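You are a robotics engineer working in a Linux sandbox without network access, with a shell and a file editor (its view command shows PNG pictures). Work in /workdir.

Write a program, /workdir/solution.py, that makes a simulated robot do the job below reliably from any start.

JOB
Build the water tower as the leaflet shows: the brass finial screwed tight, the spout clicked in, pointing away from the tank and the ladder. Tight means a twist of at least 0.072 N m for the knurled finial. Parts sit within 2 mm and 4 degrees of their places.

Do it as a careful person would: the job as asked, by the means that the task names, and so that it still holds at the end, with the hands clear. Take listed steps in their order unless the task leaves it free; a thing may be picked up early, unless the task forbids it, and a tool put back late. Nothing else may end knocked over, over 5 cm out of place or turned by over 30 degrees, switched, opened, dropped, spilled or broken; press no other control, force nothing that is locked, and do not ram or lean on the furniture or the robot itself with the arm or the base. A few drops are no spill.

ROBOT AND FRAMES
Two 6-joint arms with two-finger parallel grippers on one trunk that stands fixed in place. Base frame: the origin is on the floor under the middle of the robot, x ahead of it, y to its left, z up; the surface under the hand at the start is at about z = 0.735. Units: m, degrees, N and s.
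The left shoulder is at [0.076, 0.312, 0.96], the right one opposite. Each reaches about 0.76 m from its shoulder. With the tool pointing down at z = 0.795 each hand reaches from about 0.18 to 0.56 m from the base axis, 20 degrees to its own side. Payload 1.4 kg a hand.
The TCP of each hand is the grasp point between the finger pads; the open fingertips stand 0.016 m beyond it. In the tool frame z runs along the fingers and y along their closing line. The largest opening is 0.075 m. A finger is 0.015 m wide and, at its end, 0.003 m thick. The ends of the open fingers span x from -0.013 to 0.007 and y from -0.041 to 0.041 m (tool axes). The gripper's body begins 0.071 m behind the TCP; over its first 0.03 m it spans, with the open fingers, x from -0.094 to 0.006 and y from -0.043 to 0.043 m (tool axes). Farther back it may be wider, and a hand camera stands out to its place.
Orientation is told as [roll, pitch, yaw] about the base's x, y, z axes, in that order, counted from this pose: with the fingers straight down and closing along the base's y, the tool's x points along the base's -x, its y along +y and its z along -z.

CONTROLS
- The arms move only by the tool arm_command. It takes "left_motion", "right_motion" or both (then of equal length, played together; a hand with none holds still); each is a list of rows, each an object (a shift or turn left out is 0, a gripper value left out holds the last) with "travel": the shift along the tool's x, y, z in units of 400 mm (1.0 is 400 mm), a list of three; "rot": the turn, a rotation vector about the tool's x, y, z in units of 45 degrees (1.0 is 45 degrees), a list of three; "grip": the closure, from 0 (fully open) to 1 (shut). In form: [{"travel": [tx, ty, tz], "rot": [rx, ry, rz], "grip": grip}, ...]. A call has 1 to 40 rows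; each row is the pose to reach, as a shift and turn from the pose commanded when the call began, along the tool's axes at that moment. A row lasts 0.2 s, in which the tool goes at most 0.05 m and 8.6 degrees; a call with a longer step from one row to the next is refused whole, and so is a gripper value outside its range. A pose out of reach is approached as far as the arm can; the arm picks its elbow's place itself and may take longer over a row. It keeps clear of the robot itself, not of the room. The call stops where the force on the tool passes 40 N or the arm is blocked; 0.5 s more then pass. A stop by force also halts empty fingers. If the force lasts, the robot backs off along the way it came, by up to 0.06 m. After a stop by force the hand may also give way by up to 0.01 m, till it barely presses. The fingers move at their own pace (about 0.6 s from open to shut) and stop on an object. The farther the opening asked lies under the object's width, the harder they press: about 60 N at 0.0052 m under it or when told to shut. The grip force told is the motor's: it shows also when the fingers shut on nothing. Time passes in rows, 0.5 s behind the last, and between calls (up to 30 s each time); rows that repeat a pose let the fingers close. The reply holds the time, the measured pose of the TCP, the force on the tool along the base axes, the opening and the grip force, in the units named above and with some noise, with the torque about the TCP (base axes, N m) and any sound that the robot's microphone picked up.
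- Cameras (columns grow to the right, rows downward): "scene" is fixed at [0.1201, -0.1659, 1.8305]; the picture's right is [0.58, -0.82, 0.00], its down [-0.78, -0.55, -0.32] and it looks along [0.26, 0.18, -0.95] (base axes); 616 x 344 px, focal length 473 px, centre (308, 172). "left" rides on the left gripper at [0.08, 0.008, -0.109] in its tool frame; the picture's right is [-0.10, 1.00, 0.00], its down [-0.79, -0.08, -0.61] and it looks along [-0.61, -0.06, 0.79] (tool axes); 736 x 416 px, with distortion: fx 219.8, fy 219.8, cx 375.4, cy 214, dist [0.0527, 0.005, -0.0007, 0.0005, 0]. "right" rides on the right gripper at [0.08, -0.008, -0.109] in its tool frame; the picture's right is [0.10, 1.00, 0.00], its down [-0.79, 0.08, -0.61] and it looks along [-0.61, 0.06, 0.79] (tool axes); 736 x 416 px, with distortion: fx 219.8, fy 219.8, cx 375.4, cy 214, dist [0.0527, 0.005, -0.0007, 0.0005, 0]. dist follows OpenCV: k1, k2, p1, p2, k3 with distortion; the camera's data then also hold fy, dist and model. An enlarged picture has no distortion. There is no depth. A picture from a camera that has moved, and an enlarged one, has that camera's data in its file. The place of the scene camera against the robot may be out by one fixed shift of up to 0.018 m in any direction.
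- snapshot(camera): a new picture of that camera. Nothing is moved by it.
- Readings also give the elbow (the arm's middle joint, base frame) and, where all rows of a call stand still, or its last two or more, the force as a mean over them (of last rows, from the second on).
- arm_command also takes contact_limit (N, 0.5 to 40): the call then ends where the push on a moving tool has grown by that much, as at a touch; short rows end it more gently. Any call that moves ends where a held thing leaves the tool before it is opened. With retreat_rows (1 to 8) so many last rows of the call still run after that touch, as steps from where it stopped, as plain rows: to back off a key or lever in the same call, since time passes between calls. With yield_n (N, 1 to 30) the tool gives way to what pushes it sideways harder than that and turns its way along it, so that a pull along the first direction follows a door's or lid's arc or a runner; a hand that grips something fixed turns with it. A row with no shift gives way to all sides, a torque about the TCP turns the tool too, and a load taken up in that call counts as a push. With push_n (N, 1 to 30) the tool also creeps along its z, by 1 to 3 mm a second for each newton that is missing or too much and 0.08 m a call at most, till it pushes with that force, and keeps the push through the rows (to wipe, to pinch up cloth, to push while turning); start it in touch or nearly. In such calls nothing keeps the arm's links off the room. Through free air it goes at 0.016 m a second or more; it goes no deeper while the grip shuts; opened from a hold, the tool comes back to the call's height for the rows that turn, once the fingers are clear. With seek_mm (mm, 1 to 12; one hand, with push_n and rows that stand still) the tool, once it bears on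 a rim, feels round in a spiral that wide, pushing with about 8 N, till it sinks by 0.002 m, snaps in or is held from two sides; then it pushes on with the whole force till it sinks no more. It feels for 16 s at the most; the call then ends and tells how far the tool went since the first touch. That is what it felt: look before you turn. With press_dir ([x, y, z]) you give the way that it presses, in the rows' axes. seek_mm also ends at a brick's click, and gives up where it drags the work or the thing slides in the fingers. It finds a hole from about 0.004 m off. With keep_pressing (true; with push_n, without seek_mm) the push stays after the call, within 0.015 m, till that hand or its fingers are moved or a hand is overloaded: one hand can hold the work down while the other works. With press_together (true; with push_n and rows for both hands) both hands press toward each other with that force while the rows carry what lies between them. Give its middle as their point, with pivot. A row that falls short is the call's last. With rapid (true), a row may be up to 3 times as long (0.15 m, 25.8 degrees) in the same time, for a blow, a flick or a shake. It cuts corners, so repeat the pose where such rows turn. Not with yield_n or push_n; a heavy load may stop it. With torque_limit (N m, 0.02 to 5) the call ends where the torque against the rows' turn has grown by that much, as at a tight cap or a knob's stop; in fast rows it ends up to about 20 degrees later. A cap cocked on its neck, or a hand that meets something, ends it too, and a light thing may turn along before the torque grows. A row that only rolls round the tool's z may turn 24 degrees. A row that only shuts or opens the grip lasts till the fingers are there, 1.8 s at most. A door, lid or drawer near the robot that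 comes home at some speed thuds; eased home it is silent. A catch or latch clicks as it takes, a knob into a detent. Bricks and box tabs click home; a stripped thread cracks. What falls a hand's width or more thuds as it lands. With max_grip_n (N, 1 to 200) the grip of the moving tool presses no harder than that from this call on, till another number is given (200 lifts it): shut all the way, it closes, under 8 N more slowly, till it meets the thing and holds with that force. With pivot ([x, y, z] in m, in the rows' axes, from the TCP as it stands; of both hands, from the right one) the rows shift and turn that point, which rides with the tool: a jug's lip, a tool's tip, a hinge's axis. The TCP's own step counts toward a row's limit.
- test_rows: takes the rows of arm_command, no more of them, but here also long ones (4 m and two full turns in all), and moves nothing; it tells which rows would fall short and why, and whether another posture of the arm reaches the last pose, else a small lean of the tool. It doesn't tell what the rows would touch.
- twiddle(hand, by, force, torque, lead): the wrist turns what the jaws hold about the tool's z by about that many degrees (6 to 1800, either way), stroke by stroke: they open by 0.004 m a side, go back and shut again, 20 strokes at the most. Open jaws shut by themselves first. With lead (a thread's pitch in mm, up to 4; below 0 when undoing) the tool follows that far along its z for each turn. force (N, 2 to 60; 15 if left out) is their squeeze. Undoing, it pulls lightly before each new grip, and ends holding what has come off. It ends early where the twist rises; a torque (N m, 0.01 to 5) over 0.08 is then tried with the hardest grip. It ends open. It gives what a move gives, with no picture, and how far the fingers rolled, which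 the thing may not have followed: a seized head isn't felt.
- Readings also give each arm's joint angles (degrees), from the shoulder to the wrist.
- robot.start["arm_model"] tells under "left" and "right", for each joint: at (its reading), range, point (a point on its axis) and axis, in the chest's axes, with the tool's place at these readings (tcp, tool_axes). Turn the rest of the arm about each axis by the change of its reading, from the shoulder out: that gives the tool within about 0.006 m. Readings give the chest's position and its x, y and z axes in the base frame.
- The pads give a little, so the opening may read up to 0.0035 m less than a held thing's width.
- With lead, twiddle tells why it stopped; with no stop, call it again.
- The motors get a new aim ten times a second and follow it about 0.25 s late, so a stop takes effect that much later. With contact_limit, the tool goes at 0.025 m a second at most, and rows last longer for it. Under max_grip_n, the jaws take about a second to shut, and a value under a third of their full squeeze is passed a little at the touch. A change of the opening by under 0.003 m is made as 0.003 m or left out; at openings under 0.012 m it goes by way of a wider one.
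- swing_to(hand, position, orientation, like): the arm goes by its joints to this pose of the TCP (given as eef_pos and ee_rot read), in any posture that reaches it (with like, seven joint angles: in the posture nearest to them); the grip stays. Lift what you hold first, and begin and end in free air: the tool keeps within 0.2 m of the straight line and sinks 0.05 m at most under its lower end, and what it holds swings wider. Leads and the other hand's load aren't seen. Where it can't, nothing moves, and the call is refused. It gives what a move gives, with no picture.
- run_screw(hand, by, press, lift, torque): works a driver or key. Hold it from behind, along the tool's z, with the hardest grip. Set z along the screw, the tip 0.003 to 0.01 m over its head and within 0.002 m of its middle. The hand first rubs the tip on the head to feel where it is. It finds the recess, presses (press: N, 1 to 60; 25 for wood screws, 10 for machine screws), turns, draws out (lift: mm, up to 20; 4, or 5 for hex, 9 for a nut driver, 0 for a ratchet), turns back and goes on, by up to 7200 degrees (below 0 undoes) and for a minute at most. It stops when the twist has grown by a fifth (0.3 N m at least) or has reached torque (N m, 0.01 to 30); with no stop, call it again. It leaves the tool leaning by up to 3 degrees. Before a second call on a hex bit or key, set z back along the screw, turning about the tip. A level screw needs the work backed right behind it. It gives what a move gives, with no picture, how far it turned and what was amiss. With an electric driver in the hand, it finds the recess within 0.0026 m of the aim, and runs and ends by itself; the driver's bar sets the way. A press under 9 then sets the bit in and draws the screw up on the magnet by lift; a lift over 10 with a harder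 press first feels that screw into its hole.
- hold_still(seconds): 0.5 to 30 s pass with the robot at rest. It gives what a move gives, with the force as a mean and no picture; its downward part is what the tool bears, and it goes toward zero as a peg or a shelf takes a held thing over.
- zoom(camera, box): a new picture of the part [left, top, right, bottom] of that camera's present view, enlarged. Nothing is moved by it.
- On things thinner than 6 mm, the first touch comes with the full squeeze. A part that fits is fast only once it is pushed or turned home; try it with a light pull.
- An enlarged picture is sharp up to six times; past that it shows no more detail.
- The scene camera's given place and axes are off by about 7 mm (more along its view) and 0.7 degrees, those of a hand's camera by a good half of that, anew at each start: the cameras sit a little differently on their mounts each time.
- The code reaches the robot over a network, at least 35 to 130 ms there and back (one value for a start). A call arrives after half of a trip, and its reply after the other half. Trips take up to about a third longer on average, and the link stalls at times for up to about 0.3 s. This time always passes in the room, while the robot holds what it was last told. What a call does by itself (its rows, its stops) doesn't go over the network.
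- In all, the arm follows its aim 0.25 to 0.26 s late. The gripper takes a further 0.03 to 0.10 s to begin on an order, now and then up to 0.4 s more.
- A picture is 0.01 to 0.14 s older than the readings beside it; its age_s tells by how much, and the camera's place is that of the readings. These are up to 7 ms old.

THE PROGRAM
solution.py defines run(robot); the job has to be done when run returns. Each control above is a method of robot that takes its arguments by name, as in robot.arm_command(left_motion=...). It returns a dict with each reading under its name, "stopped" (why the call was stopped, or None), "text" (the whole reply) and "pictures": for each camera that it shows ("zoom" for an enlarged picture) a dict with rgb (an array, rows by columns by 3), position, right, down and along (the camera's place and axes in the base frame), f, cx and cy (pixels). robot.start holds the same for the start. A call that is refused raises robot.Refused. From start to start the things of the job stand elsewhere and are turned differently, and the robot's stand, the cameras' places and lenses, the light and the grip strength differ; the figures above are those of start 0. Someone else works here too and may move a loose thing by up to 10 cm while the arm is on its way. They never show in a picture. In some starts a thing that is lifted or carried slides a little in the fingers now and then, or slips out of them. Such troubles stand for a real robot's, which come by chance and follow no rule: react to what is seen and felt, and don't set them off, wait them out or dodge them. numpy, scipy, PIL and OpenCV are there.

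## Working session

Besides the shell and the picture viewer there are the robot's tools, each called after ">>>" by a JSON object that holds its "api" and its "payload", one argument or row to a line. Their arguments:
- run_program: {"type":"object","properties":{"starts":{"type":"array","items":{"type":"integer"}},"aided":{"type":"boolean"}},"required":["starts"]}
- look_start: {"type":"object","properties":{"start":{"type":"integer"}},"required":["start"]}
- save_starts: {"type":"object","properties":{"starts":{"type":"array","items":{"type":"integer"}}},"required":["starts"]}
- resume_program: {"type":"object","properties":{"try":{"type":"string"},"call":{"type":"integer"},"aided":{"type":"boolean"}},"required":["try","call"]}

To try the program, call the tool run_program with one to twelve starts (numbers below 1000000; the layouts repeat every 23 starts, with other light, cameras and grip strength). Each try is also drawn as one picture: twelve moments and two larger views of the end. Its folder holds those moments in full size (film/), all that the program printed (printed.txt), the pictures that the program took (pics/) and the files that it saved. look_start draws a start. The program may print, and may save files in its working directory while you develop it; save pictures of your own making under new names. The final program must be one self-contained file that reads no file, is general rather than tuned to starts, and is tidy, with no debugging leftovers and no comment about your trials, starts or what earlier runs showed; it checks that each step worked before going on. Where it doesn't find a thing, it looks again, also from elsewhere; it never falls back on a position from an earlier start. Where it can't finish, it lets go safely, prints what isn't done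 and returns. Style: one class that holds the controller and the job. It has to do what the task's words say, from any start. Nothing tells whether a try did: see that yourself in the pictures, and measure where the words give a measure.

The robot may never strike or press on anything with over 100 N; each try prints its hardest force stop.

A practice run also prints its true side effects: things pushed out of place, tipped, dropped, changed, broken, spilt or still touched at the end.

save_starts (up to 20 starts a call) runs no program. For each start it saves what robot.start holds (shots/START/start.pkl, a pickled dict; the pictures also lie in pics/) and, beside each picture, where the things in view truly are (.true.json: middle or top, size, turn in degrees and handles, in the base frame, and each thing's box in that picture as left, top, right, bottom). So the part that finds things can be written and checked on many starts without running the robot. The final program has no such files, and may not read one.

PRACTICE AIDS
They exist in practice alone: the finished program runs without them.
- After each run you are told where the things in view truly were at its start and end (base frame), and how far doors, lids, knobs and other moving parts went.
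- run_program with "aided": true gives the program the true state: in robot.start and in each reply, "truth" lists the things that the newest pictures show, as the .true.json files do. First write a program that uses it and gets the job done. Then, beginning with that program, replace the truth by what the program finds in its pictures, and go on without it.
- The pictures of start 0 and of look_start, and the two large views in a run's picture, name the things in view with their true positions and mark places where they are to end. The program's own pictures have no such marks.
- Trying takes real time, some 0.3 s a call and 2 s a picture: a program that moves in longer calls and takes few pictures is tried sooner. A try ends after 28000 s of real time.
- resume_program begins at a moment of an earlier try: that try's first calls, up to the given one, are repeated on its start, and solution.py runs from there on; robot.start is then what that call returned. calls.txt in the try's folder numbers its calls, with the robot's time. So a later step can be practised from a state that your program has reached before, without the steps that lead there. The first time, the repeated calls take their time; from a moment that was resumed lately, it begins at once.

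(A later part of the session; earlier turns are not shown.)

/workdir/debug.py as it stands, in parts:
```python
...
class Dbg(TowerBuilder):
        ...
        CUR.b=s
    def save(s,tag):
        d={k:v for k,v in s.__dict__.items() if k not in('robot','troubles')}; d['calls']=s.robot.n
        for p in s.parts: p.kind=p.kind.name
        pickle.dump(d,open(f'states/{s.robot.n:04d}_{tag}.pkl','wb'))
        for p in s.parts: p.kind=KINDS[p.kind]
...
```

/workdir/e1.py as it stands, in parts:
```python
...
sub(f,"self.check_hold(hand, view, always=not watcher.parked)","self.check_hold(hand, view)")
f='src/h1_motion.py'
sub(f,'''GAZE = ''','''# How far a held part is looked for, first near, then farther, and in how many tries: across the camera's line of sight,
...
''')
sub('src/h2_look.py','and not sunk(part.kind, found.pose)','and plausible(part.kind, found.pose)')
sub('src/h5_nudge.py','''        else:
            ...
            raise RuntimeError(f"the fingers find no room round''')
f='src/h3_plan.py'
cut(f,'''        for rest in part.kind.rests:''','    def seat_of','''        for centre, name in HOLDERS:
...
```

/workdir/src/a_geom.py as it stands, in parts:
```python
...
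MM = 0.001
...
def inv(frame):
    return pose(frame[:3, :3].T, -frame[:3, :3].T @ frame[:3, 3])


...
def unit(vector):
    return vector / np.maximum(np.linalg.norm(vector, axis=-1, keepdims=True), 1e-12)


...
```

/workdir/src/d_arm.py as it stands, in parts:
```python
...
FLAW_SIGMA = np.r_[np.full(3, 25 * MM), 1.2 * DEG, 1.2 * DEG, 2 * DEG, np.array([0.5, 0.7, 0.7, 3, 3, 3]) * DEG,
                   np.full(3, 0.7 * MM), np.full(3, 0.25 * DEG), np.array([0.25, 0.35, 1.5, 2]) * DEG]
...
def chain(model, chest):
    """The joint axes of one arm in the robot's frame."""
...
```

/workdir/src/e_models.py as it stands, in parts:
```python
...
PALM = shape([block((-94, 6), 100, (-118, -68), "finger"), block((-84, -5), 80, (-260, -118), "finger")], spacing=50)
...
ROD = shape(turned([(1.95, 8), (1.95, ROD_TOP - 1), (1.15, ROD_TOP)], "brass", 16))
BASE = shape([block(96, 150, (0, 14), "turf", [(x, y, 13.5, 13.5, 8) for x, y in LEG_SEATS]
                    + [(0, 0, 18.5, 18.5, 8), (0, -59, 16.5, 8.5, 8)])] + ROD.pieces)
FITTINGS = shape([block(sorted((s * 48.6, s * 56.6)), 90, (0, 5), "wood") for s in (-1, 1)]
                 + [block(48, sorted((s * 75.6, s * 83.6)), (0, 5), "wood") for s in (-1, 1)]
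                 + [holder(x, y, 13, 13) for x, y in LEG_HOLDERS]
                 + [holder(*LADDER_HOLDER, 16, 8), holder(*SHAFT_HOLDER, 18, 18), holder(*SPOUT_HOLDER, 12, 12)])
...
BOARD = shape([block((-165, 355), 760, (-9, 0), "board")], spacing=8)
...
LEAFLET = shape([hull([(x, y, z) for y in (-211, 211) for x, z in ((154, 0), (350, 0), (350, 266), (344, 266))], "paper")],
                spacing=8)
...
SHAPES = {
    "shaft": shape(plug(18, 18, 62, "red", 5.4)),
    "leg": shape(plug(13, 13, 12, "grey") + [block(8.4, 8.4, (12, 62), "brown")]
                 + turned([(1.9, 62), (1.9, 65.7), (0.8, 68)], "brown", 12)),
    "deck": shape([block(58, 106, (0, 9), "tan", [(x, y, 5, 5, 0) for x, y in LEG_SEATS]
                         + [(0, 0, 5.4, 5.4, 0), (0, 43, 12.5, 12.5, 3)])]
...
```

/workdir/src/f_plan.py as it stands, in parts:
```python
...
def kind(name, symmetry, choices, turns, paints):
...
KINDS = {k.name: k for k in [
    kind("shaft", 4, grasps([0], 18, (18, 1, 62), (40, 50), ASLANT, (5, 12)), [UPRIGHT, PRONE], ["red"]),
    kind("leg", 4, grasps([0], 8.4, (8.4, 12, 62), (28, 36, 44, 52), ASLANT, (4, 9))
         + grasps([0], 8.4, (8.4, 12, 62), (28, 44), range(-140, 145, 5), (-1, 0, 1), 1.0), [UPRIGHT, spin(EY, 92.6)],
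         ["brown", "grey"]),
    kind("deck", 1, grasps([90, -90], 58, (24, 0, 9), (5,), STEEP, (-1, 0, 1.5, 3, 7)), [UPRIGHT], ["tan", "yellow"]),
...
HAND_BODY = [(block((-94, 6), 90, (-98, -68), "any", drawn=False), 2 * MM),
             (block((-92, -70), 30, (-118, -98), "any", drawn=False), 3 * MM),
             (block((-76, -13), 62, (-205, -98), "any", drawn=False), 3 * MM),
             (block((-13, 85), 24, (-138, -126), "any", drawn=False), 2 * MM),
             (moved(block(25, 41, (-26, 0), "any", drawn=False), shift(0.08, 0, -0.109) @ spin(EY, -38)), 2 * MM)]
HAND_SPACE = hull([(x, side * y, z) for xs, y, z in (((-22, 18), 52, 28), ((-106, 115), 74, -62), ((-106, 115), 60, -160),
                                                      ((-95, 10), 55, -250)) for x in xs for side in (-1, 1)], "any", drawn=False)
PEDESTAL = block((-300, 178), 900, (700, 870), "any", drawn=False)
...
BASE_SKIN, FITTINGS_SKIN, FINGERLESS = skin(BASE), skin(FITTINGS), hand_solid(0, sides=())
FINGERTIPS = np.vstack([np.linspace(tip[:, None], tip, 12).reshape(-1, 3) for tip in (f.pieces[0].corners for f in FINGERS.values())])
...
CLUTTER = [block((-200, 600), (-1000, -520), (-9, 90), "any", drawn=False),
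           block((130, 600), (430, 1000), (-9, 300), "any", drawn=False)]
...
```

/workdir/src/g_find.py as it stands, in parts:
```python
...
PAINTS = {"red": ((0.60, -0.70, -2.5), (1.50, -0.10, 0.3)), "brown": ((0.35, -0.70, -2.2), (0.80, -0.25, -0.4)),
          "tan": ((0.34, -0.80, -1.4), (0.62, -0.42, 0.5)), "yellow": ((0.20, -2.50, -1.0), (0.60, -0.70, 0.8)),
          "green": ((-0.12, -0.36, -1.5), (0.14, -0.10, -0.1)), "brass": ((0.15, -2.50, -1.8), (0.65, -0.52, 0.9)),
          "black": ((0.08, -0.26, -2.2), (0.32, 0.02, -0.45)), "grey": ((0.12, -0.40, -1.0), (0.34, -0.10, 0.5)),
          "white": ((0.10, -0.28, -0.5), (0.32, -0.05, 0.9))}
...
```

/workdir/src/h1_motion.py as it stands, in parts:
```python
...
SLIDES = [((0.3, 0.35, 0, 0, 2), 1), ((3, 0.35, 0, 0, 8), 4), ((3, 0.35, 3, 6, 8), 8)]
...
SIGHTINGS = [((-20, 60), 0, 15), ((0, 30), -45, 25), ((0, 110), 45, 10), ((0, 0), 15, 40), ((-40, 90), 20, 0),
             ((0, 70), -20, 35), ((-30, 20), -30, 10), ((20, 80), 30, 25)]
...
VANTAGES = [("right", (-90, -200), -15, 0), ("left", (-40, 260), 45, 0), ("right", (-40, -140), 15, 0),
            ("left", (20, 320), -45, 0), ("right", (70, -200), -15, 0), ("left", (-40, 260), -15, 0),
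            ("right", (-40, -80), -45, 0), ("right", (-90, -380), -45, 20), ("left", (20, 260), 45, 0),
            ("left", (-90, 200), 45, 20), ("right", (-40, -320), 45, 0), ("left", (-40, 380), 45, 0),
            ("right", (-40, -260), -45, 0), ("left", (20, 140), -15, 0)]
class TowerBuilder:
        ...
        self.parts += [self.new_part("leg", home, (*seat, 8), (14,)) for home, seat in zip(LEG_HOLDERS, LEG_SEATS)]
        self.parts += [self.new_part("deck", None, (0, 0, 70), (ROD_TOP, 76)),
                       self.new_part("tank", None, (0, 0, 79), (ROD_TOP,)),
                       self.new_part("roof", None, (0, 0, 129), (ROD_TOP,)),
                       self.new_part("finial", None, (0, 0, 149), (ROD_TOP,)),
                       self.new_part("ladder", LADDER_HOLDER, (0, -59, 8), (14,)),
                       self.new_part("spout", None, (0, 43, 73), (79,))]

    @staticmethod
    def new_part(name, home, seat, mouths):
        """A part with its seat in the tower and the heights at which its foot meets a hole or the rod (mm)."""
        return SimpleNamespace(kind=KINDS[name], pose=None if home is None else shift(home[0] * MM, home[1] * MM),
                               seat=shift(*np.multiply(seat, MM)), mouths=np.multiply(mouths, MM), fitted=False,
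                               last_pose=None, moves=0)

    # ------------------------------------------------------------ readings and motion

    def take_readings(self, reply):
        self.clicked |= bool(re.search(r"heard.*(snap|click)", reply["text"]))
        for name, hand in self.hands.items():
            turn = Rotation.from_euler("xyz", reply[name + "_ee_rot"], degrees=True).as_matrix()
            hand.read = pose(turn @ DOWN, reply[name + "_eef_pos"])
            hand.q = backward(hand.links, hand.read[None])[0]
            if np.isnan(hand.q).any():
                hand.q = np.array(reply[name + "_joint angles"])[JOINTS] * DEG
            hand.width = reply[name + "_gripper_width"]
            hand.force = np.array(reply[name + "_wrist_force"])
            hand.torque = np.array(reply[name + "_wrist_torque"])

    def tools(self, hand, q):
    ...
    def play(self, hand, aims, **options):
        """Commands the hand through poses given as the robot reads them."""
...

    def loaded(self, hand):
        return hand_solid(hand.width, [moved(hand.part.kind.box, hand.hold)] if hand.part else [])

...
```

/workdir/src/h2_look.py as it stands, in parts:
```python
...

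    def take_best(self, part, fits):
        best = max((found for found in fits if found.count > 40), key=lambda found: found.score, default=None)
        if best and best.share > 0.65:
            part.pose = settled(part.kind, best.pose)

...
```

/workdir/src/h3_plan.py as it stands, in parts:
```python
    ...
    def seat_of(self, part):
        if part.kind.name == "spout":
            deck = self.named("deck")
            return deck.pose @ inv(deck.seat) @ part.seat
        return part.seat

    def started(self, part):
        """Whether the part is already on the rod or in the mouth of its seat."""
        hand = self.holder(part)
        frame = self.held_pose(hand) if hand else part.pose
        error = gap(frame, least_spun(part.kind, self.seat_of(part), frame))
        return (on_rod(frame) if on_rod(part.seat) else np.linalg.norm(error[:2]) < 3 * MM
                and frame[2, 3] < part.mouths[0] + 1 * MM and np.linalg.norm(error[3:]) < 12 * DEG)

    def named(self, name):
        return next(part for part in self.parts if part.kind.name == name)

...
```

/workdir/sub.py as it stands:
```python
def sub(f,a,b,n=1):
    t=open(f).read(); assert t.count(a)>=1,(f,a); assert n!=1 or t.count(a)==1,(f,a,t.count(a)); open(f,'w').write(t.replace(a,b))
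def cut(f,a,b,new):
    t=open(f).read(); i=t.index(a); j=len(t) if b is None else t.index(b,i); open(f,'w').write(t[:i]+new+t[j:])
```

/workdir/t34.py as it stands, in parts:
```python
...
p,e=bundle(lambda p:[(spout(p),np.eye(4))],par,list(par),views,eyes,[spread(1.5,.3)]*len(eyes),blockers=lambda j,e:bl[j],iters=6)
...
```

```bash
cd /workdir && rm -rf src_bak8 && cp -r src src_bak8 && cat build.py && cat src/b_shape.py src/d_arm.py && python3 build.py && awk 'length>125{print FILENAME":"FNR": "length}' src/*.py | wc -l; awk 'length>130{print FILENAME":"FNR": "length}' src/*.py; python3 - <<'E'
import ast,re,collections
s=open('/workdir/solution.py').read(); t=ast.parse(s)
names=collections.Counter(re.findall(r'[A-Za-z_]\w*',s))
defs=[n.name for n in ast.walk(t) if isinstance(n,(ast.FunctionDef,ast.ClassDef))]
for n in t.body:
    if isinstance(n,ast.Assign):
        defs+=[x.id for tg in n.targets for x in ast.walk(tg) if isinstance(x,ast.Name)]
print([d for d in defs if names[d]<2])
for n in ast.walk(t):
    if isinstance(n,ast.FunctionDef):
        used={x.id for x in ast.walk(n) if isinstance(x,ast.Name) and isinstance(x.ctx,ast.Load)}
        un=[a.arg for a in n.args.args if a.arg not in used]+[x.id for x in ast.walk(n) if isinstance(x,ast.Name) and isinstance(x.ctx,ast.Store) and x.id not in used and x.id!='_']
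        if un: print(n.name,un)
attrs=collections.Counter(x.attr for x in ast.walk(t) if isinstance(x,ast.Attribute) and isinstance(x.ctx,ast.Load))
print({x.attr for x in ast.walk(t) if isinstance(x,ast.Attribute) and isinstance(x.ctx,ast.Store) and not attrs[x.attr]})
print({k.arg for x in ast.walk(t) if isinstance(x,ast.Call) and getattr(x.func,'id','')=='SimpleNamespace' for k in x.keywords if k.arg and not attrs[k.arg]})
E
```

```text
import glob,os
def source():
    out=''
    for f in sorted(glob.glob('/workdir/src/*.py')):
        t=open(f).read().strip('\n')+'\n'
        out+=('' if not out else '\n' if t.startswith(' ') or '00_head' in last else '\n\n')+t; last=f
    return out
if __name__=='__main__': open('/workdir/solution.py','w').write(source())
# ---------------------------------------------------------------- shapes
# A piece is a convex solid (with optional convex pockets) and its edges. Sizes are given in millimetres.

def piece(planes, corners, edges, paint, pockets=()):
    corners = np.asarray(corners, float)
    middle = (corners.min(0) + corners.max(0)) / 2
    return SimpleNamespace(planes=np.asarray(planes, float), corners=corners, edges=edges, paint=paint,
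                           pockets=list(pockets), middle=middle,
                           radius=np.linalg.norm(corners - middle, axis=1).max())


def hull(points, paint, drawn=True):
    """Convex hull of the points. An edge is (start, end, one face's normal, the other's, is a crease)."""
    points = np.asarray(points, float) * MM
    solid = ConvexHull(points)
    edges = []
    for i, others in enumerate(solid.neighbors if drawn else []):
        for j in others[others > i]:
            one, other = solid.equations[i, :3], solid.equations[j, :3]
            if one @ other < 0.99999:
                a, b = np.intersect1d(solid.simplices[i], solid.simplices[j])
                edges.append((points[a], points[b], one, other, one @ other < 0.8))
    return piece(np.unique(solid.equations.round(8), axis=0), points[solid.vertices], edges, paint)


def block(x, y, z, paint, pockets=(), drawn=True):
    """A box over these ranges (a single number is a width about zero), with pockets sunk into its top."""
    spans = [(-s / 2, s / 2) if np.isscalar(s) else s for s in (x, y, z)]
    out = hull(list(itertools.product(*spans)), paint, drawn)
    top = spans[2][1]
    for px, py, wx, wy, floor in pockets:
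        ranges = (px - wx / 2, px + wx / 2), (py - wy / 2, py + wy / 2)
        out.pockets.append(block(*ranges, (floor - 0.3, top + 1), paint, drawn=False).planes)
        for a, b, one, other, _ in block(*ranges, (floor, top), paint).edges:
            if max(one[2], other[2]) > 0.5:
                out.edges.append((a, b, EZ, EZ, True))
            elif min(one[2], other[2]) < -0.5 and floor > spans[2][0] - 0.01:
                wall = -(one if abs(one[2]) < 0.5 else other)
                out.edges.append((a, b, wall, wall, True))
    return out


def turned(profile, paint, sides=32, frame=None):
    """Pieces of a body of revolution about z; the profile lists (radius, height) from the foot up."""
    profile = np.array([(0, profile[0][1]), *profile, (0, profile[-1][1])], float)
    turns = np.arange(sides + 1) * 2 * np.pi / sides
    rays = np.c_[np.cos(turns), np.sin(turns), 0 * turns] * 2 / (1 + np.cos(np.pi / sides))
    slopes = unit(np.diff(profile, axis=0)[:, ::-1] * (1, -1))
    faces = [unit(rays[:-1] + rays[1:]) * s[0] + EZ * s[1] for s in slopes]
    rings = [rays * r + EZ * z for r, z in profile]
    pieces, edges = [], []
    for k in range(1, len(profile) - 1):
        crease = slopes[k - 1] @ slopes[k] < 0.8
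        edges += [(rings[k][i] * MM, rings[k][i + 1] * MM, faces[k - 1][i], faces[k][i], crease) for i in range(sides)]
        if profile[k + 1, 1] != profile[k, 1]:
            edges += [(rings[k][i] * MM, rings[k + 1][i] * MM, faces[k][i - 1], faces[k][i], False) for i in range(sides)]
            pieces.append(hull(np.vstack([rings[k], rings[k + 1]]), paint, drawn=False))
    pieces[0].edges = edges
    return pieces if frame is None else [moved(p, frame) for p in pieces]


def tube(start, end, radii, paint):
    axis = np.subtract(end, start).astype(float)
    across = unit(np.cross(axis, EY if abs(unit(axis)[1]) < 0.9 else EX))
    frame = pose(np.c_[across, np.cross(unit(axis), across), unit(axis)], np.multiply(start, MM))
    return turned([(radii[0], 0), (radii[-1], np.linalg.norm(axis))], paint, 16, frame)


def moved(part, frame):
    def planes(p):
        normals = p[:, :3] @ frame[:3, :3].T
        return np.c_[normals, p[:, 3] - normals @ frame[:3, 3]]
    edges = [(carry(frame, a), carry(frame, b), frame[:3, :3] @ m, frame[:3, :3] @ n, crease)
             for a, b, m, n, crease in part.edges]
    return piece(planes(part.planes), carry(frame, part.corners), edges, part.paint, map(planes, part.pockets))


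def ring(radius, height, sides=16):
    """Edges of a circle drawn on an upward face."""
    turns = np.arange(sides + 1) * 2 * np.pi / sides
    points = np.c_[radius * np.cos(turns), radius * np.sin(turns), height + 0 * turns] * MM
    return [(a, b, EZ, EZ, True) for a, b in zip(points, points[1:])]


def shape(pieces, marks=(), spacing=1.0):
    """A thing's pieces together with points spaced along all its edges."""
    rows, paints = [], []
    for edges, paint in [(p.edges, p.paint) for p in pieces] + [(marks, "any")]:
        for a, b, one, other, crease in edges:
            length = np.linalg.norm(b - a)
            count = max(1, min(int(length / (spacing * MM)), 90))
            along = (np.arange(count)[:, None] + 0.5) / count
            rest = np.r_[unit(b - a), one, other, crease, length / count]
            rows.append(np.c_[a + along * (b - a), np.tile(rest, (count, 1))])
            paints += [paint] * count
    rows = np.vstack(rows)
    corners = np.vstack([p.corners for p in pieces])
    return SimpleNamespace(pieces=pieces, points=rows[:, :3], tangents=rows[:, 3:6], one=rows[:, 6:9],
                           other=rows[:, 9:12], crease=rows[:, 12] > 0, lengths=rows[:, 13],
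                           paints=np.array(paints), corners=corners, middle=(corners.min(0) + corners.max(0)) / 2)


def skin(body):
    """Points spread over a shape's edges and flat tops, for clearance checks."""
    points = [body.corners, body.points]
    for part in body.pieces:
        low, high = part.corners.min(0), part.corners.max(0)
        grid = np.mgrid[low[0]:high[0]:5 * MM, low[1]:high[1]:5 * MM].reshape(2, -1).T
        for height in (low[2], high[2]):
            layer = np.c_[grid, np.full(len(grid), height)]
            points.append(layer[depth_outside(part.planes, layer) < 1e-6])
    points = np.vstack(points)
    return points[np.unique(np.floor(points / (3 * MM)), axis=0, return_index=True)[1]]


def depth_outside(planes, points):
    """A lower bound on the distance of points from a convex solid; negative inside."""
    return (points @ planes[:, :3].T + planes[:, 3]).max(-1)


def span_inside(planes, eye, rays, shrink=0.0):
    """The stretch of each ray (0 at the eye, 1 at its end) that lies inside a convex solid."""
    start = planes[:, :3] @ eye + planes[:, 3] + shrink
    rate = rays @ planes[:, :3].T
    rate[np.abs(rate) < 1e-12] = 1e-12
    hits = -start / rate
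    return np.where(rate < 0, hits, 0).max(1), np.minimum(np.where(rate > 0, hits, 1).min(1), 1)


def hidden(points, eye, things):
    """Which points are hidden from the eye by the things, each a (shape, pose, margin)."""
    out = np.zeros(len(points), bool)
    for body, frame, margin in things:
        back = inv(frame)
        origin = carry(back, eye)
        rays = carry(back, points) - origin
        squares = (rays ** 2).sum(1)
        for part in body.pieces:
            toward = part.middle - origin
            reach = np.clip(rays @ toward / squares, 0, 1)
            near = toward @ toward - 2 * reach * (rays @ toward) + reach ** 2 * squares
            near = np.flatnonzero(~out & (near < (part.radius + margin) ** 2))
            if len(near):
                enter, leave = span_inside(part.planes, origin, rays[near], 0.06 * MM - margin)
                blocked = enter < leave
                for pocket in part.pockets:
                    first, last = span_inside(pocket, origin, rays[near], -0.1 * MM - margin)
                    blocked &= ~((first <= enter) & (last >= leave))
                out[near[blocked]] = True
    return out
# ---------------------------------------------------------------- the arm's chain
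# Joint vectors and poses come in batches here: q is (n, 6), poses are (n, 4, 4).

JOINTS = [0, 1, 3, 4, 5, 6]
# How far the links may lie from their readings: mount (6), joint zeros (6), flange (6), sag under gravity (4).
FLAW_MEAN = np.r_[np.zeros(18), 0.5, 0.6, 5.0, 3.7] * DEG
FLAW_SIGMA = np.r_[np.full(3, 25 * MM), 1.2 * DEG, 1.2 * DEG, 2 * DEG, np.array([0.5, 0.7, 0.7, 3, 3, 3]) * DEG,
                   np.full(3, 0.7 * MM), np.full(3, 0.25 * DEG), np.array([0.25, 0.35, 1.5, 2]) * DEG]

STIFFNESS = np.array([400, 400, 300, 45, 30, 30])


def turns_about(axis, angles):
    cross = skew(axis)
    return np.eye(3) + np.sin(angles)[:, None, None] * cross + (1 - np.cos(angles))[:, None, None] * cross @ cross


def signed_angle(a, b, axis):
    return np.arctan2(np.cross(a, b) @ axis, (a * b).sum(-1) - (a @ axis) * (b @ axis))


def chain(model, chest):
    """The joint axes of one arm in the robot's frame."""
    points = np.array(model["point"])[JOINTS] + chest
    axes = unit(np.array(model["axis"])[JOINTS])
    home = pose(square_up(np.array(model["tool_axes"]).T), np.add(model["tcp"], chest))
    along = np.linalg.lstsq(np.c_[axes[4], -axes[5]], points[5] - points[4], rcond=None)[0]
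    return SimpleNamespace(points=points, axes=axes, home=home, wrist=points[4] + along[0] * axes[4],
                           at=np.array(model["at"])[JOINTS] * DEG, limits=np.array(model["range"])[JOINTS] * DEG)


def forward(links, q):
    """Tool poses, and the points and axes of the joints."""
    q = np.atleast_2d(q)
    turn, place = np.tile(np.eye(3), (len(q), 1, 1)), np.zeros((len(q), 3))
    points, axes = [], []
    for point, axis, angles in zip(links.points, links.axes, (q - links.at).T):
        points.append(turn @ point + place)
        axes.append(turn @ axis)
        turn = turn @ turns_about(axis, angles)
        place = points[-1] - turn @ point
    tools = np.tile(np.eye(4), (len(q), 1, 1))
    tools[:, :3, :3], tools[:, :3, 3] = turn, place
    return tools @ links.home, np.stack(points, 1), np.stack(axes, 1)


def backward(links, tools):
    """Joint angles for tool poses; NaN where the arm is too short."""
    motion = tools @ inv(links.home)
    points, axes = links.points, links.axes
    out = np.cross(axes[1], EZ)
    wrist = motion[:, :3, :3] @ links.wrist + motion[:, :3, 3] - points[0]
    yaw = signed_angle(out, wrist, axes[0])
    undo = turns_about(axes[0], -yaw)
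    turn = undo @ motion[:, :3, :3]
    pitch = signed_angle(axes[5], turn @ axes[5], axes[1])
    undo_pitch = turns_about(axes[1], -pitch)
    turn = undo_pitch @ turn
    reach = np.einsum("nij,nj->ni", undo, wrist) + points[0] - (links.wrist - points[3]) @ undo_pitch - points[1]
    upper, fore = points[2] - points[1], points[3] - points[2]
    a, b, c = np.linalg.norm(upper), np.linalg.norm(fore), np.linalg.norm(reach, axis=1)
    cosine = (c * c - a * a - b * b) / (2 * a * b)
    bend = np.arccos(np.where(np.abs(cosine) <= 1, cosine, np.nan))
    shoulder = signed_angle(upper, reach, axes[1]) - np.arctan2(b * np.sin(bend), a + b * np.cos(bend))
    elbow = bend - signed_angle(upper, fore, axes[1])
    q = links.at + np.c_[yaw, shoulder, elbow, pitch - shoulder - elbow, signed_angle(axes[5], turn @ axes[5], axes[4]),
                         -signed_angle(axes[4], axes[4] @ turn, axes[5])]
    middle = links.limits.mean(1)
    return middle + wrap(q - middle, 2 * np.pi)


def sag_loads(links, q):
    """Gravity's leverage on the four joints that give way under it."""
    tools, points, axes = forward(links, q)
    hand = points[:, 3] + 0.1 * tools[:, :3, 2]
    masses = [[(0.6, points[:, 2]), (1.0, points[:, 3]), (0.7, hand)], [(1.0, points[:, 3]), (0.7, hand)],
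              [(1.0, hand)], [(1.0, hand)]]
    return np.stack([sum(m * (np.cross(p - points[:, j], -EZ) * axes[:, j]).sum(1) for m, p in load)
                     for j, load in enumerate(masses, 1)], 1)


def link_angles(links, flaws, q):
    return q + flaws[6:12] + np.pad(sag_loads(links, q) * flaws[18:], ((0, 0), (1, 1)))


def mount_pose(links, flaws, stand):
    shoulder = pose(None, links.points[0])
    return nudge(stand @ shoulder, flaws[:6]) @ inv(shoulder)


def true_tools(links, flaws, stand, q):
    """Where the tool really is on the board for these joint readings; stand is the robot's pose on the board."""
    tools = forward(links, link_angles(links, flaws, np.atleast_2d(q)))[0]
    return mount_pose(links, flaws, stand) @ tools @ nudge(np.eye(4), flaws[12:18])


def joint_readings(links, flaws, stand, tools):
    """The joint readings at which the tool really has these poses on the board."""
    real = backward(links, inv(mount_pose(links, flaws, stand)) @ tools @ inv(nudge(np.eye(4), flaws[12:18])))
    q = real - flaws[6:12]
    return q + real - link_angles(links, flaws, q)


def gaps(frames, targets):
    turns = Rotation.from_matrix(targets[:, :3, :3] @ frames[:, :3, :3].transpose(0, 2, 1)).as_rotvec()
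    return np.c_[targets[:, :3, 3] - frames[:, :3, 3], turns]


def flaw_rates(links, flaws, stand, q, mount):
    """Poses of a camera at 'mount' on the tool, and their change with each flaw."""
    eyes = true_tools(links, flaws, stand, q) @ mount
    rates = [gaps(eyes, true_tools(links, flaws + 1e-5 * e, stand, q) @ mount) / 1e-5 for e in np.eye(len(flaws))]
    return eyes, np.stack(rates, 2)


def calibrate(links, flaws, stand, mount, sightings):
    """The flaws that best explain the sightings, each (joint readings, seen camera pose, covariance)."""
    q, seen, covs = (np.array(column) for column in zip(*sightings))
    trust = np.linalg.inv(covs + spread(0.45, 0.08))
    known = np.diag(FLAW_SIGMA ** -2.0)
    for round_ in range(4):
        eyes, rates = flaw_rates(links, flaws, stand, q, mount)
        miss = gaps(eyes, seen)
        doubt = np.einsum("ni,nij,nj->n", miss, trust, miss) if round_ else np.zeros(len(q))
        pulls = rates.transpose(0, 2, 1) @ trust / (1 + doubt / 25)[:, None, None]
        info = known + (pulls @ rates).sum(0)
        flaws = flaws + np.linalg.solve(info, np.einsum("nij,nj->i", pulls, miss) + known @ (FLAW_MEAN - flaws))
    return flaws, np.linalg.inv(info)
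15
src/f_plan.py:67: 150
src/f_plan.py:141: 134
['run', '__init__']
loaded ['self']
take_best ['self']
{'torque', 'force'}
set()
```

```bash
cd /workdir && grep -n "paint" src/*.py | grep -v "^src/g_find" | cut -c1-170; echo; awk 'length>120' src/*.py | wc -l; cat sub.py; grep -n "\.info\|\.score\|found\.cov\|\.rim\|\.radius\|\.wrist\|\.optics\|\.sure\|\.sightings" src/*.py | wc -l
```

```text
src/b_shape.py:4:def piece(planes, corners, edges, paint, pockets=()):
src/b_shape.py:7:    return SimpleNamespace(planes=np.asarray(planes, float), corners=corners, edges=edges, paint=paint,
src/b_shape.py:12:def hull(points, paint, drawn=True):
src/b_shape.py:23:    return piece(np.unique(solid.equations.round(8), axis=0), points[solid.vertices], edges, paint)
src/b_shape.py:26:def block(x, y, z, paint, pockets=(), drawn=True):
src/b_shape.py:29:    out = hull(list(itertools.product(*spans)), paint, drawn)
src/b_shape.py:33:        out.pockets.append(block(*ranges, (floor - 0.3, top + 1), paint, drawn=False).planes)
src/b_shape.py:34:        for a, b, one, other, _ in block(*ranges, (floor, top), paint).edges:
src/b_shape.py:43:def turned(profile, paint, sides=32, frame=None):
src/b_shape.py:57:            pieces.append(hull(np.vstack([rings[k], rings[k + 1]]), paint, drawn=False))
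src/b_shape.py:62:def tube(start, end, radii, paint):
src/b_shape.py:66:    return turned([(radii[0], 0), (radii[-1], np.linalg.norm(axis))], paint, 16, frame)
src/b_shape.py:75:    return piece(planes(part.planes), carry(frame, part.corners), edges, part.paint, map(planes, part.pockets))
src/b_shape.py:87:    rows, paints = [], []
src/b_shape.py:88:    for edges, paint in [(p.edges, p.paint) for p in pieces] + [(marks, "any")]:
src/b_shape.py:95:            paints += [paint] * count
src/b_shape.py:100:                           paints=np.array(paints), corners=corners, middle=(corners.min(0) + corners.max(0)) / 2)
src/c_vision.py:68:        found.append([a[seen] for a in (points, pixels, normals, length, rim[keep], body.paints[keep])])
src/c_vision.py:78:    return SimpleNamespace(points=columns[0], pixels=columns[1], normals=columns[2], rim=columns[4], paints=columns[5])
src/e_models.py:44:def plug(wx, wy, top, paint, bore=None):
src/e_models.py:46:    return [block(wx - 2, wy - 2, (0, 1), paint), block(wx, wy, (1, top), paint, [(0, 0, bore, bore, 0)] if bore else ())]
src/f_plan.py:36:def kind(name, symmetry, choices, turns, paints):
src/f_plan.py:42:                           grasps=tools, widths=widths, costs=costs, paints=paints,

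40
def sub(f,a,b,n=1):
    t=open(f).read(); assert t.count(a)>=1,(f,a); assert n!=1 or t.count(a)==1,(f,a,t.count(a)); open(f,'w').write(t.replace(a,b))
def cut(f,a,b,new):
    t=open(f).read(); i=t.index(a); j=len(t) if b is None else t.index(b,i); open(f,'w').write(t[:i]+new+t[j:])
17
```

```bash
cd /workdir && cat > t51.py <<'E'
from dev import *
import hashlib
def h(o,m):
    if isinstance(o,np.ndarray):
        if o.dtype.kind in 'fbi': m.update(np.round(o.astype(float),9).tobytes())
    elif isinstance(o,SimpleNamespace):
        for k in sorted(o.__dict__):
            if k not in('paint','paints'): h(o.__dict__[k],m)
    elif isinstance(o,dict):
        for k in o: h(o[k],m)
    elif isinstance(o,(list,tuple)):
        for k in o: h(k,m)
    elif isinstance(o,(int,float)): m.update(repr(float(o)).encode())
import dev
for k in 'FINGERS PALM ROD BASE FITTINGS BOARD LEAFLET SHAPES KINDS HAND_BODY HAND_SPACE PEDESTAL CLUTTER BASE_SKIN FINGERTIPS VANTAGES SIGHTINGS SLIDES FLAW_SIGMA PAINTS'.split():
    m=hashlib.md5(); h(getattr(dev,k),m); print(k,m.hexdigest()[:8],end='; ')
E
python3 t51.py > h0.txt; cat > e4.py <<'E'
from sub import *
import re
f='src/b_shape.py'
t=open(f).read()
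t=t.replace('edges=edges, paint=paint,\n                           pockets=list(pockets), middle=middle,\n                           radius','edges=edges, pockets=list(pockets),\n                           middle=middle, radius')
t=t.replace(', part.paint,',',').replace(', paint,',',').replace(', paint)',')')
open(f,'w').write(t)
cut(f,'    rows, paints = [], []','    rows = np.vstack','''    rows = []
    for a, b, one, other, crease in itertools.chain(*(p.edges for p in pieces), marks):
        length = np.linalg.norm(b - a)
        count = max(1, min(int(length / (spacing * MM)), 90))
        along = (np.arange(count)[:, None] + 0.5) / count
        rest = np.r_[unit(b - a), one, other, crease, length / count]
        rows.append(np.c_[a + along * (b - a), np.tile(rest, (count, 1))])
''')
sub(f,'paints=np.array(paints), ','')
f='src/c_vision.py'
sub(f,', body.paints[keep]','');sub(f,', paints=columns[5]','')
names='finger|wood|brass|turf|board|paper|red|grey|brown|tan|yellow|green|white|black|any'
f='src/e_models.py'
t=open(f).read()
t=re.sub(r', "(%s)"(?=[,)])'%names,'',t).replace(', paint,',',').replace(', paint)',')')
open(f,'w').write(t)
for f in('src/f_plan.py','src/h1_motion.py'):
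    t=open(f).read(); t=re.sub(r',\s+"any", drawn',', drawn',t); open(f,'w').write(t)
f='src/d_arm.py'
t=open(f).read(); i=t.index('def backward'); j=t.index('def sag_loads'); t=t[:i]+t[i:j].replace('motion','travel')+t[j:]; open(f,'w').write(t)
f='src/h1_motion.py'
sub(f,'''            hand.force = np.array(reply[name + "_wrist_force"])
            hand.torque = np.array(reply[name + "_wrist_torque"])
''','')
sub(f,'    def loaded(self, hand):','    @staticmethod\n    def loaded(hand):')
sub('src/h2_look.py','    def take_best(self, part, fits):','    @staticmethod\n    def take_best(part, fits):')
cut('src/h3_plan.py','        if part.kind.name == "spout":\n            deck','    def started','''        """Where the part belongs; the spout's pocket goes with the deck, which has play."""
        deck = self.named("deck")
        return deck.pose @ inv(deck.seat) @ part.seat if part.kind.name == "spout" and deck.fitted else part.seat

''')
sub('debug.py','    def save(s,tag):','''    def take_readings(s,reply):
        super().take_readings(reply)
        for n,h in s.hands.items(): h.force=np.array(reply[n+'_wrist_force']); h.torque=np.array(reply[n+'_wrist_torque'])
    def save(s,tag):''')
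E
python3 e4.py && python3 t51.py > h1.txt; cmp h0.txt h1.txt && echo same; sed -n 1,66p src/e_models.py; awk 'length>120{print FILENAME":"FNR": "$0}' src/*.py
```

```text
same
# ---------------------------------------------------------------- the gripper and the kit
# The board's frame has its origin under the tower's rod, on the board's top. A part's frame is at its foot.

def finger(side):
    """One finger with its pad in the plane y = 0; only its outline as the hand camera sees it is drawn."""
    def section(z, thickness):
        rear, pad = -7.4 - 0.805 * (15.7 - z), 0.029 * (15.7 - z)
        return np.array([(6.2, pad, z), (rear, pad, z), (6.2, thickness, z), (rear, pad + 1.5, z)]) * (1, side, 1)
    tip, knee, root = section(15.7, 2.7), section(-11.2, 7.55), section(-50, 23.9)
    lines = [(tip[2], knee[2]), (knee[2], root[2]), (tip[0], tip[2]), (tip[0], tip[1]), (tip[1], (knee[1] + root[1]) / 2)]
    facing = np.array([0.6, 0, -0.8])
    plate = [(x, side * y, z) for x in (-90, 6.2) for y in (2, 24) for z in (-72, -62)]
    pieces = [hull(np.vstack(pair), drawn=False) for pair in ((tip, knee), (knee, root), (root, plate))]
    return shape(pieces, [(a * MM, b * MM, facing, facing, True) for a, b in lines])


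def holder(x, y, wx, wy):
    return block((x - wx / 2 - 4.75, x + wx / 2 + 4.75), (y - wy / 2 - 4.75, y + wy / 2 + 4.75), (0, 6),
                 [(x, y, wx + 1.7, wy + 1.7, 0)])


FINGERS = {side: finger(side) for side in (-1, 1)}
PALM = shape([block((-94, 6), 100, (-118, -68)), block((-84, -5), 80, (-260, -118))], spacing=50)
BOARD_FRAME = np.eye(4)
LEG_SEATS = [(21, 23), (21, -23), (-21, 23), (-21, -23)]
LEG_HOLDERS = [(25, 155 + 45 * k) for k in range(4)]
LADDER_HOLDER, SHAFT_HOLDER, SPOUT_HOLDER = (-55, 300), (-55, 150), (-55, 215)
HOLDERS = [(centre, "leg") for centre in LEG_HOLDERS] + [(LADDER_HOLDER, "ladder"), (SPOUT_HOLDER, "spout")]
ROD_TOP, THREAD_START = 155.7, 153.7
ROD = shape(turned([(1.95, 8), (1.95, ROD_TOP - 1), (1.15, ROD_TOP)], 16))
BASE = shape([block(96, 150, (0, 14), [(x, y, 13.5, 13.5, 8) for x, y in LEG_SEATS]
                    + [(0, 0, 18.5, 18.5, 8), (0, -59, 16.5, 8.5, 8)])] + ROD.pieces)
FITTINGS = shape([block(sorted((s * 48.6, s * 56.6)), 90, (0, 5)) for s in (-1, 1)]
                 + [block(48, sorted((s * 75.6, s * 83.6)), (0, 5)) for s in (-1, 1)]
                 + [holder(x, y, 13, 13) for x, y in LEG_HOLDERS]
                 + [holder(*LADDER_HOLDER, 16, 8), holder(*SHAFT_HOLDER, 18, 18), holder(*SPOUT_HOLDER, 12, 12)])
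FIXTURES = [(BASE, BOARD_FRAME, 0.2 * MM), (FITTINGS, BOARD_FRAME, 0.2 * MM)]
BOARD = shape([block((-165, 355), 760, (-9, 0))], spacing=8)
TABLE = np.array([[0, 0, 1, 9 * MM]])
LEAFLET = shape([hull([(x, y, z) for y in (-211, 211) for x, z in ((154, 0), (350, 0), (350, 266), (344, 266))])],
                spacing=8)


def plug(wx, wy, top, bore=None):
    """A box on a slightly narrower nose, with a square bore down its middle if one is given."""
    return [block(wx - 2, wy - 2, (0, 1)), block(wx, wy, (1, top), [(0, 0, bore, bore, 0)] if bore else ())]


SHAPES = {
    "shaft": shape(plug(18, 18, 62, 5.4)),
    "leg": shape(plug(13, 13, 12) + [block(8.4, 8.4, (12, 62))]
                 + turned([(1.9, 62), (1.9, 65.7), (0.8, 68)], 12)),
    "deck": shape([block(58, 106, (0, 9), [(x, y, 5, 5, 0) for x, y in LEG_SEATS]
                         + [(0, 0, 5.4, 5.4, 0), (0, 43, 12.5, 12.5, 3)])]
                  + [block(sorted((s * 10, s * 29)), (-53, -50.5), (9, 14)) for s in (-1, 1)]),
    "tank": shape(turned([(27, 0), (27, 50)]), ring(2.7, 50)),
    "roof": shape(turned([(29.5, 0), (29.5, 8), (4, 20)]), ring(2.7, 20)),
    "finial": shape(turned([(7, 0), (7.45, 1), (7.45, 10), (7, 11), (2.9, 13.1), (4.5, 16), (4.5, 17.7), (1.95, 20.2),
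                            (0.45, 25.1)], 20), spacing=0.6),
    # Only the top rung is drawn: a row of like edges could be matched one rung off.
    "ladder": shape(plug(16, 8, 12) + [block(sorted((s * 5.4, s * 7)), 3, (12, 92)) for s in (-1, 1)]
                    + [block(10.8, 1.6, (z - 0.5, z + 0.5), drawn=z == 91) for z in range(15, 92, 4)]),
    "spout": shape(plug(12, 12, 24) + tube((0, 0, 24), (0, 0, 47), [1.95])
                   + tube((0, 4, 18.6), (0, 32, 28.9), [3.1, 2.2])
                   + tube((0, 31.1, 30.1), (0, 34.1, 22.1), [2.3]), spacing=0.7),
}
src/b_shape.py:55:             edges += [(rings[k][i] * MM, rings[k + 1][i] * MM, faces[k][i - 1], faces[k][i], False) for i in range(sides)]
src/c_vision.py:153:         seen = [(view, edges, edge_rates(view, eye, edges, frame[:3, 3])) for view, eye, edges in seen if len(edges.points) > 3]
src/c_vision.py:164:             step = search(rates, where, strength, (block_diag(np.linalg.inv(doubt), SWELLING ** -2), np.zeros(7)), reach, rng)
src/e_models.py:10:     lines = [(tip[2], knee[2]), (knee[2], root[2]), (tip[0], tip[2]), (tip[0], tip[1]), (tip[1], (knee[1] + root[1]) / 2)]
src/f_plan.py:67:          + grasps([0, 180], 5.2, (0, 8, 26), (15, 20), range(-130, 135, 5), (1, 2, 3, 4.5), 4.0, PIPE), [PRONE, SUPINE, UPRIGHT], ["black", "white"]),
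src/f_plan.py:79: HAND_SPACE = hull([(x, side * y, z) for xs, y, z in (((-22, 18), 52, 28), ((-106, 115), 74, -62), ((-106, 115), 60, -160),
src/f_plan.py:80:                                                       ((-95, 10), 55, -250)) for x in xs for side in (-1, 1)], drawn=False)
src/f_plan.py:141: FINGERTIPS = np.vstack([np.linspace(tip[:, None], tip, 12).reshape(-1, 3) for tip in (f.pieces[0].corners for f in FINGERS.values())])
src/g_find.py:88:     others = [(ROD, *thing[1:]) if thing[0] is BASE and anywhere and "green" not in paints else thing for thing in known]
src/g_find.py:159:     return in_work_area(points.mean(0), 20 * MM) and min(depth_outside(planes, points).min() for planes in solids) > -3.5 * MM
src/g_find.py:172:     """The pose that a part seen about here must have, standing in a holder or on a level face, and the doubt about it."""
src/h1_motion.py:12: # Where a hand looks to calibrate itself: point toward its own side (mm), turn away from the arm's plane and tilt (degrees).
src/h1_motion.py:133:         forearm = hull([joints[k] / MM + 55 * sign * axis for k in (2, 3) for sign in (-1, 1) for axis in np.eye(3)], drawn=False)
src/h1_motion.py:145:         points = [carry(self.base, BASE_SKIN), FITTINGS_SKIN] + [carry(p.pose, p.kind.skin) for p in self.loose_things(without)]
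src/h1_motion.py:179:             rooms = list(self.clearances(hand, solid, way, obstacles)) if joint_room(hand.links, way).min() > 1 else [-1]
src/h1_motion.py:203:             if all(room >= least for room, least in zip(self.clearances(hand, solid, q[order], obstacles), need[order])):
src/h1_motion.py:217:         ticks = np.r_[np.cumsum([0.3, 0.6]), np.arange(1.8, clock[-1] - 1.1, 0.9), clock[-1] - np.array([1.1, 0.5, 0.15, 0, 0])]
src/h1_motion.py:250:         """Brings the hand's camera to look at a point, from as near the wanted side as it can; tells whether it could."""
src/h1_motion.py:278:         cost = 3 * (unit(frames[0][:3, 3] - eyes) @ own_sight) ** 2 + 0.01 * np.abs(options[:, 1] - 35) + 5 * options[:, 2]
src/h2_look.py:72:         marks, blockers = self.landmarks([BASE if at_tower else FITTINGS], [p for p in self.parts if p.fitted and at_tower])
src/h2_look.py:114:                     fits = [fit_part([(close, eye)], part.kind, f, doubt, known, tries) for f in frames if part.pose is None]
src/h3_plan.py:9:         out = [SimpleNamespace(pose=self.seat_of(part), rise=rise, cost=0.0, mouths=part.mouths, seat=True), station(part.pose)]
src/h3_plan.py:15:             if name == part.kind.name and all(np.linalg.norm((p.pose - home)[:2, 3]) > 15 * MM for p in self.loose_things(part)):
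src/h3_plan.py:22:                 out += [station(frame, risk + 0.012 / free) for frame, free in free_places(points, part.kind, rest, yaws)]
src/h3_plan.py:42:         """The cost of working at a station with this tool pose, by the room for hand and joints and the camera's view."""
src/h4_handle.py:46:             return sum(np.exp(-min(point_clearance(solid, t, points) for t in way) / (2 * MM)) for points in (own, others))
src/h4_handle.py:114:         ways = slides * (np.hypot((0.4, 0.35, 1, 1.8, 3), amounts * (0, 0, 1, 1, 0)) if share > 0.55 else (1.5, 0.35, 1.5, 3, 5))
src/h4_handle.py:136:         focus = self.around(part, self.held_pose(hand), carry(target, part.kind.box.corners * (1.5, 1.5, 0)) - 22 * MM * EZ)
src/h4_handle.py:207:                 caught = self.lower(hand, level, 3 * MM) > 3.5 * MM and before - self.held_pose(hand)[2, 3] < 0.45 * stage
src/h4_handle.py:253:             stir = [shift(radius * MM * np.cos(t), radius * MM * np.sin(t), -3.5 * MM) @ rim @ spin(EZ, twist * np.sin(2 * t))
src/h4_handle.py:267:             target = self.slide_down(hand, target, (target[2, 3] if len(station.mouths) == 1 else station.mouths[1]) + 5 * MM)
src/h5_fasten.py:17:             self.glide(hand, [shift(radius * np.cos(t), radius * np.sin(t)) @ aim for t in np.linspace(0, 2 * np.pi, 20)])
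src/h5_fasten.py:46:             tools = self.free_turn(hand, part.pose @ inv(pose(part.pose[:3, :3])) @ grasp, opening_for(17 * MM), obstacles)
src/h5_nudge.py:4:         """Ways to catch any bit of the part between the fingers and drag it this far: cost, hand, tool pose, opening."""
src/h5_nudge.py:19:                     q = self.joints(hand, [tool, backed_off(tool, 15 * MM), backed_off(tool, HOVER), end, backed_off(end, HOVER)])
src/h5_nudge.py:63:         """Pushes a thing of this height with the closed fingertips, from 'start' to 'end', if a hand has room for that."""
src/h5_nudge.py:117:         for (normal, along, half, length), sign, share in itertools.product(((EX, EY, 48, 75), (EY, EX, 75, 48)), (-1, 1),
src/h5_nudge.py:142:             if np.linalg.norm(error[:2]) < 2.2 * MM and abs(error[2]) < 2.6 * MM and np.linalg.norm(error[3:]) < 2 * DEG:
src/h6_job.py:6:         return next((part for part in missing if part.kind is missing[0].kind and self.holder(part)), next(iter(missing), None))
```

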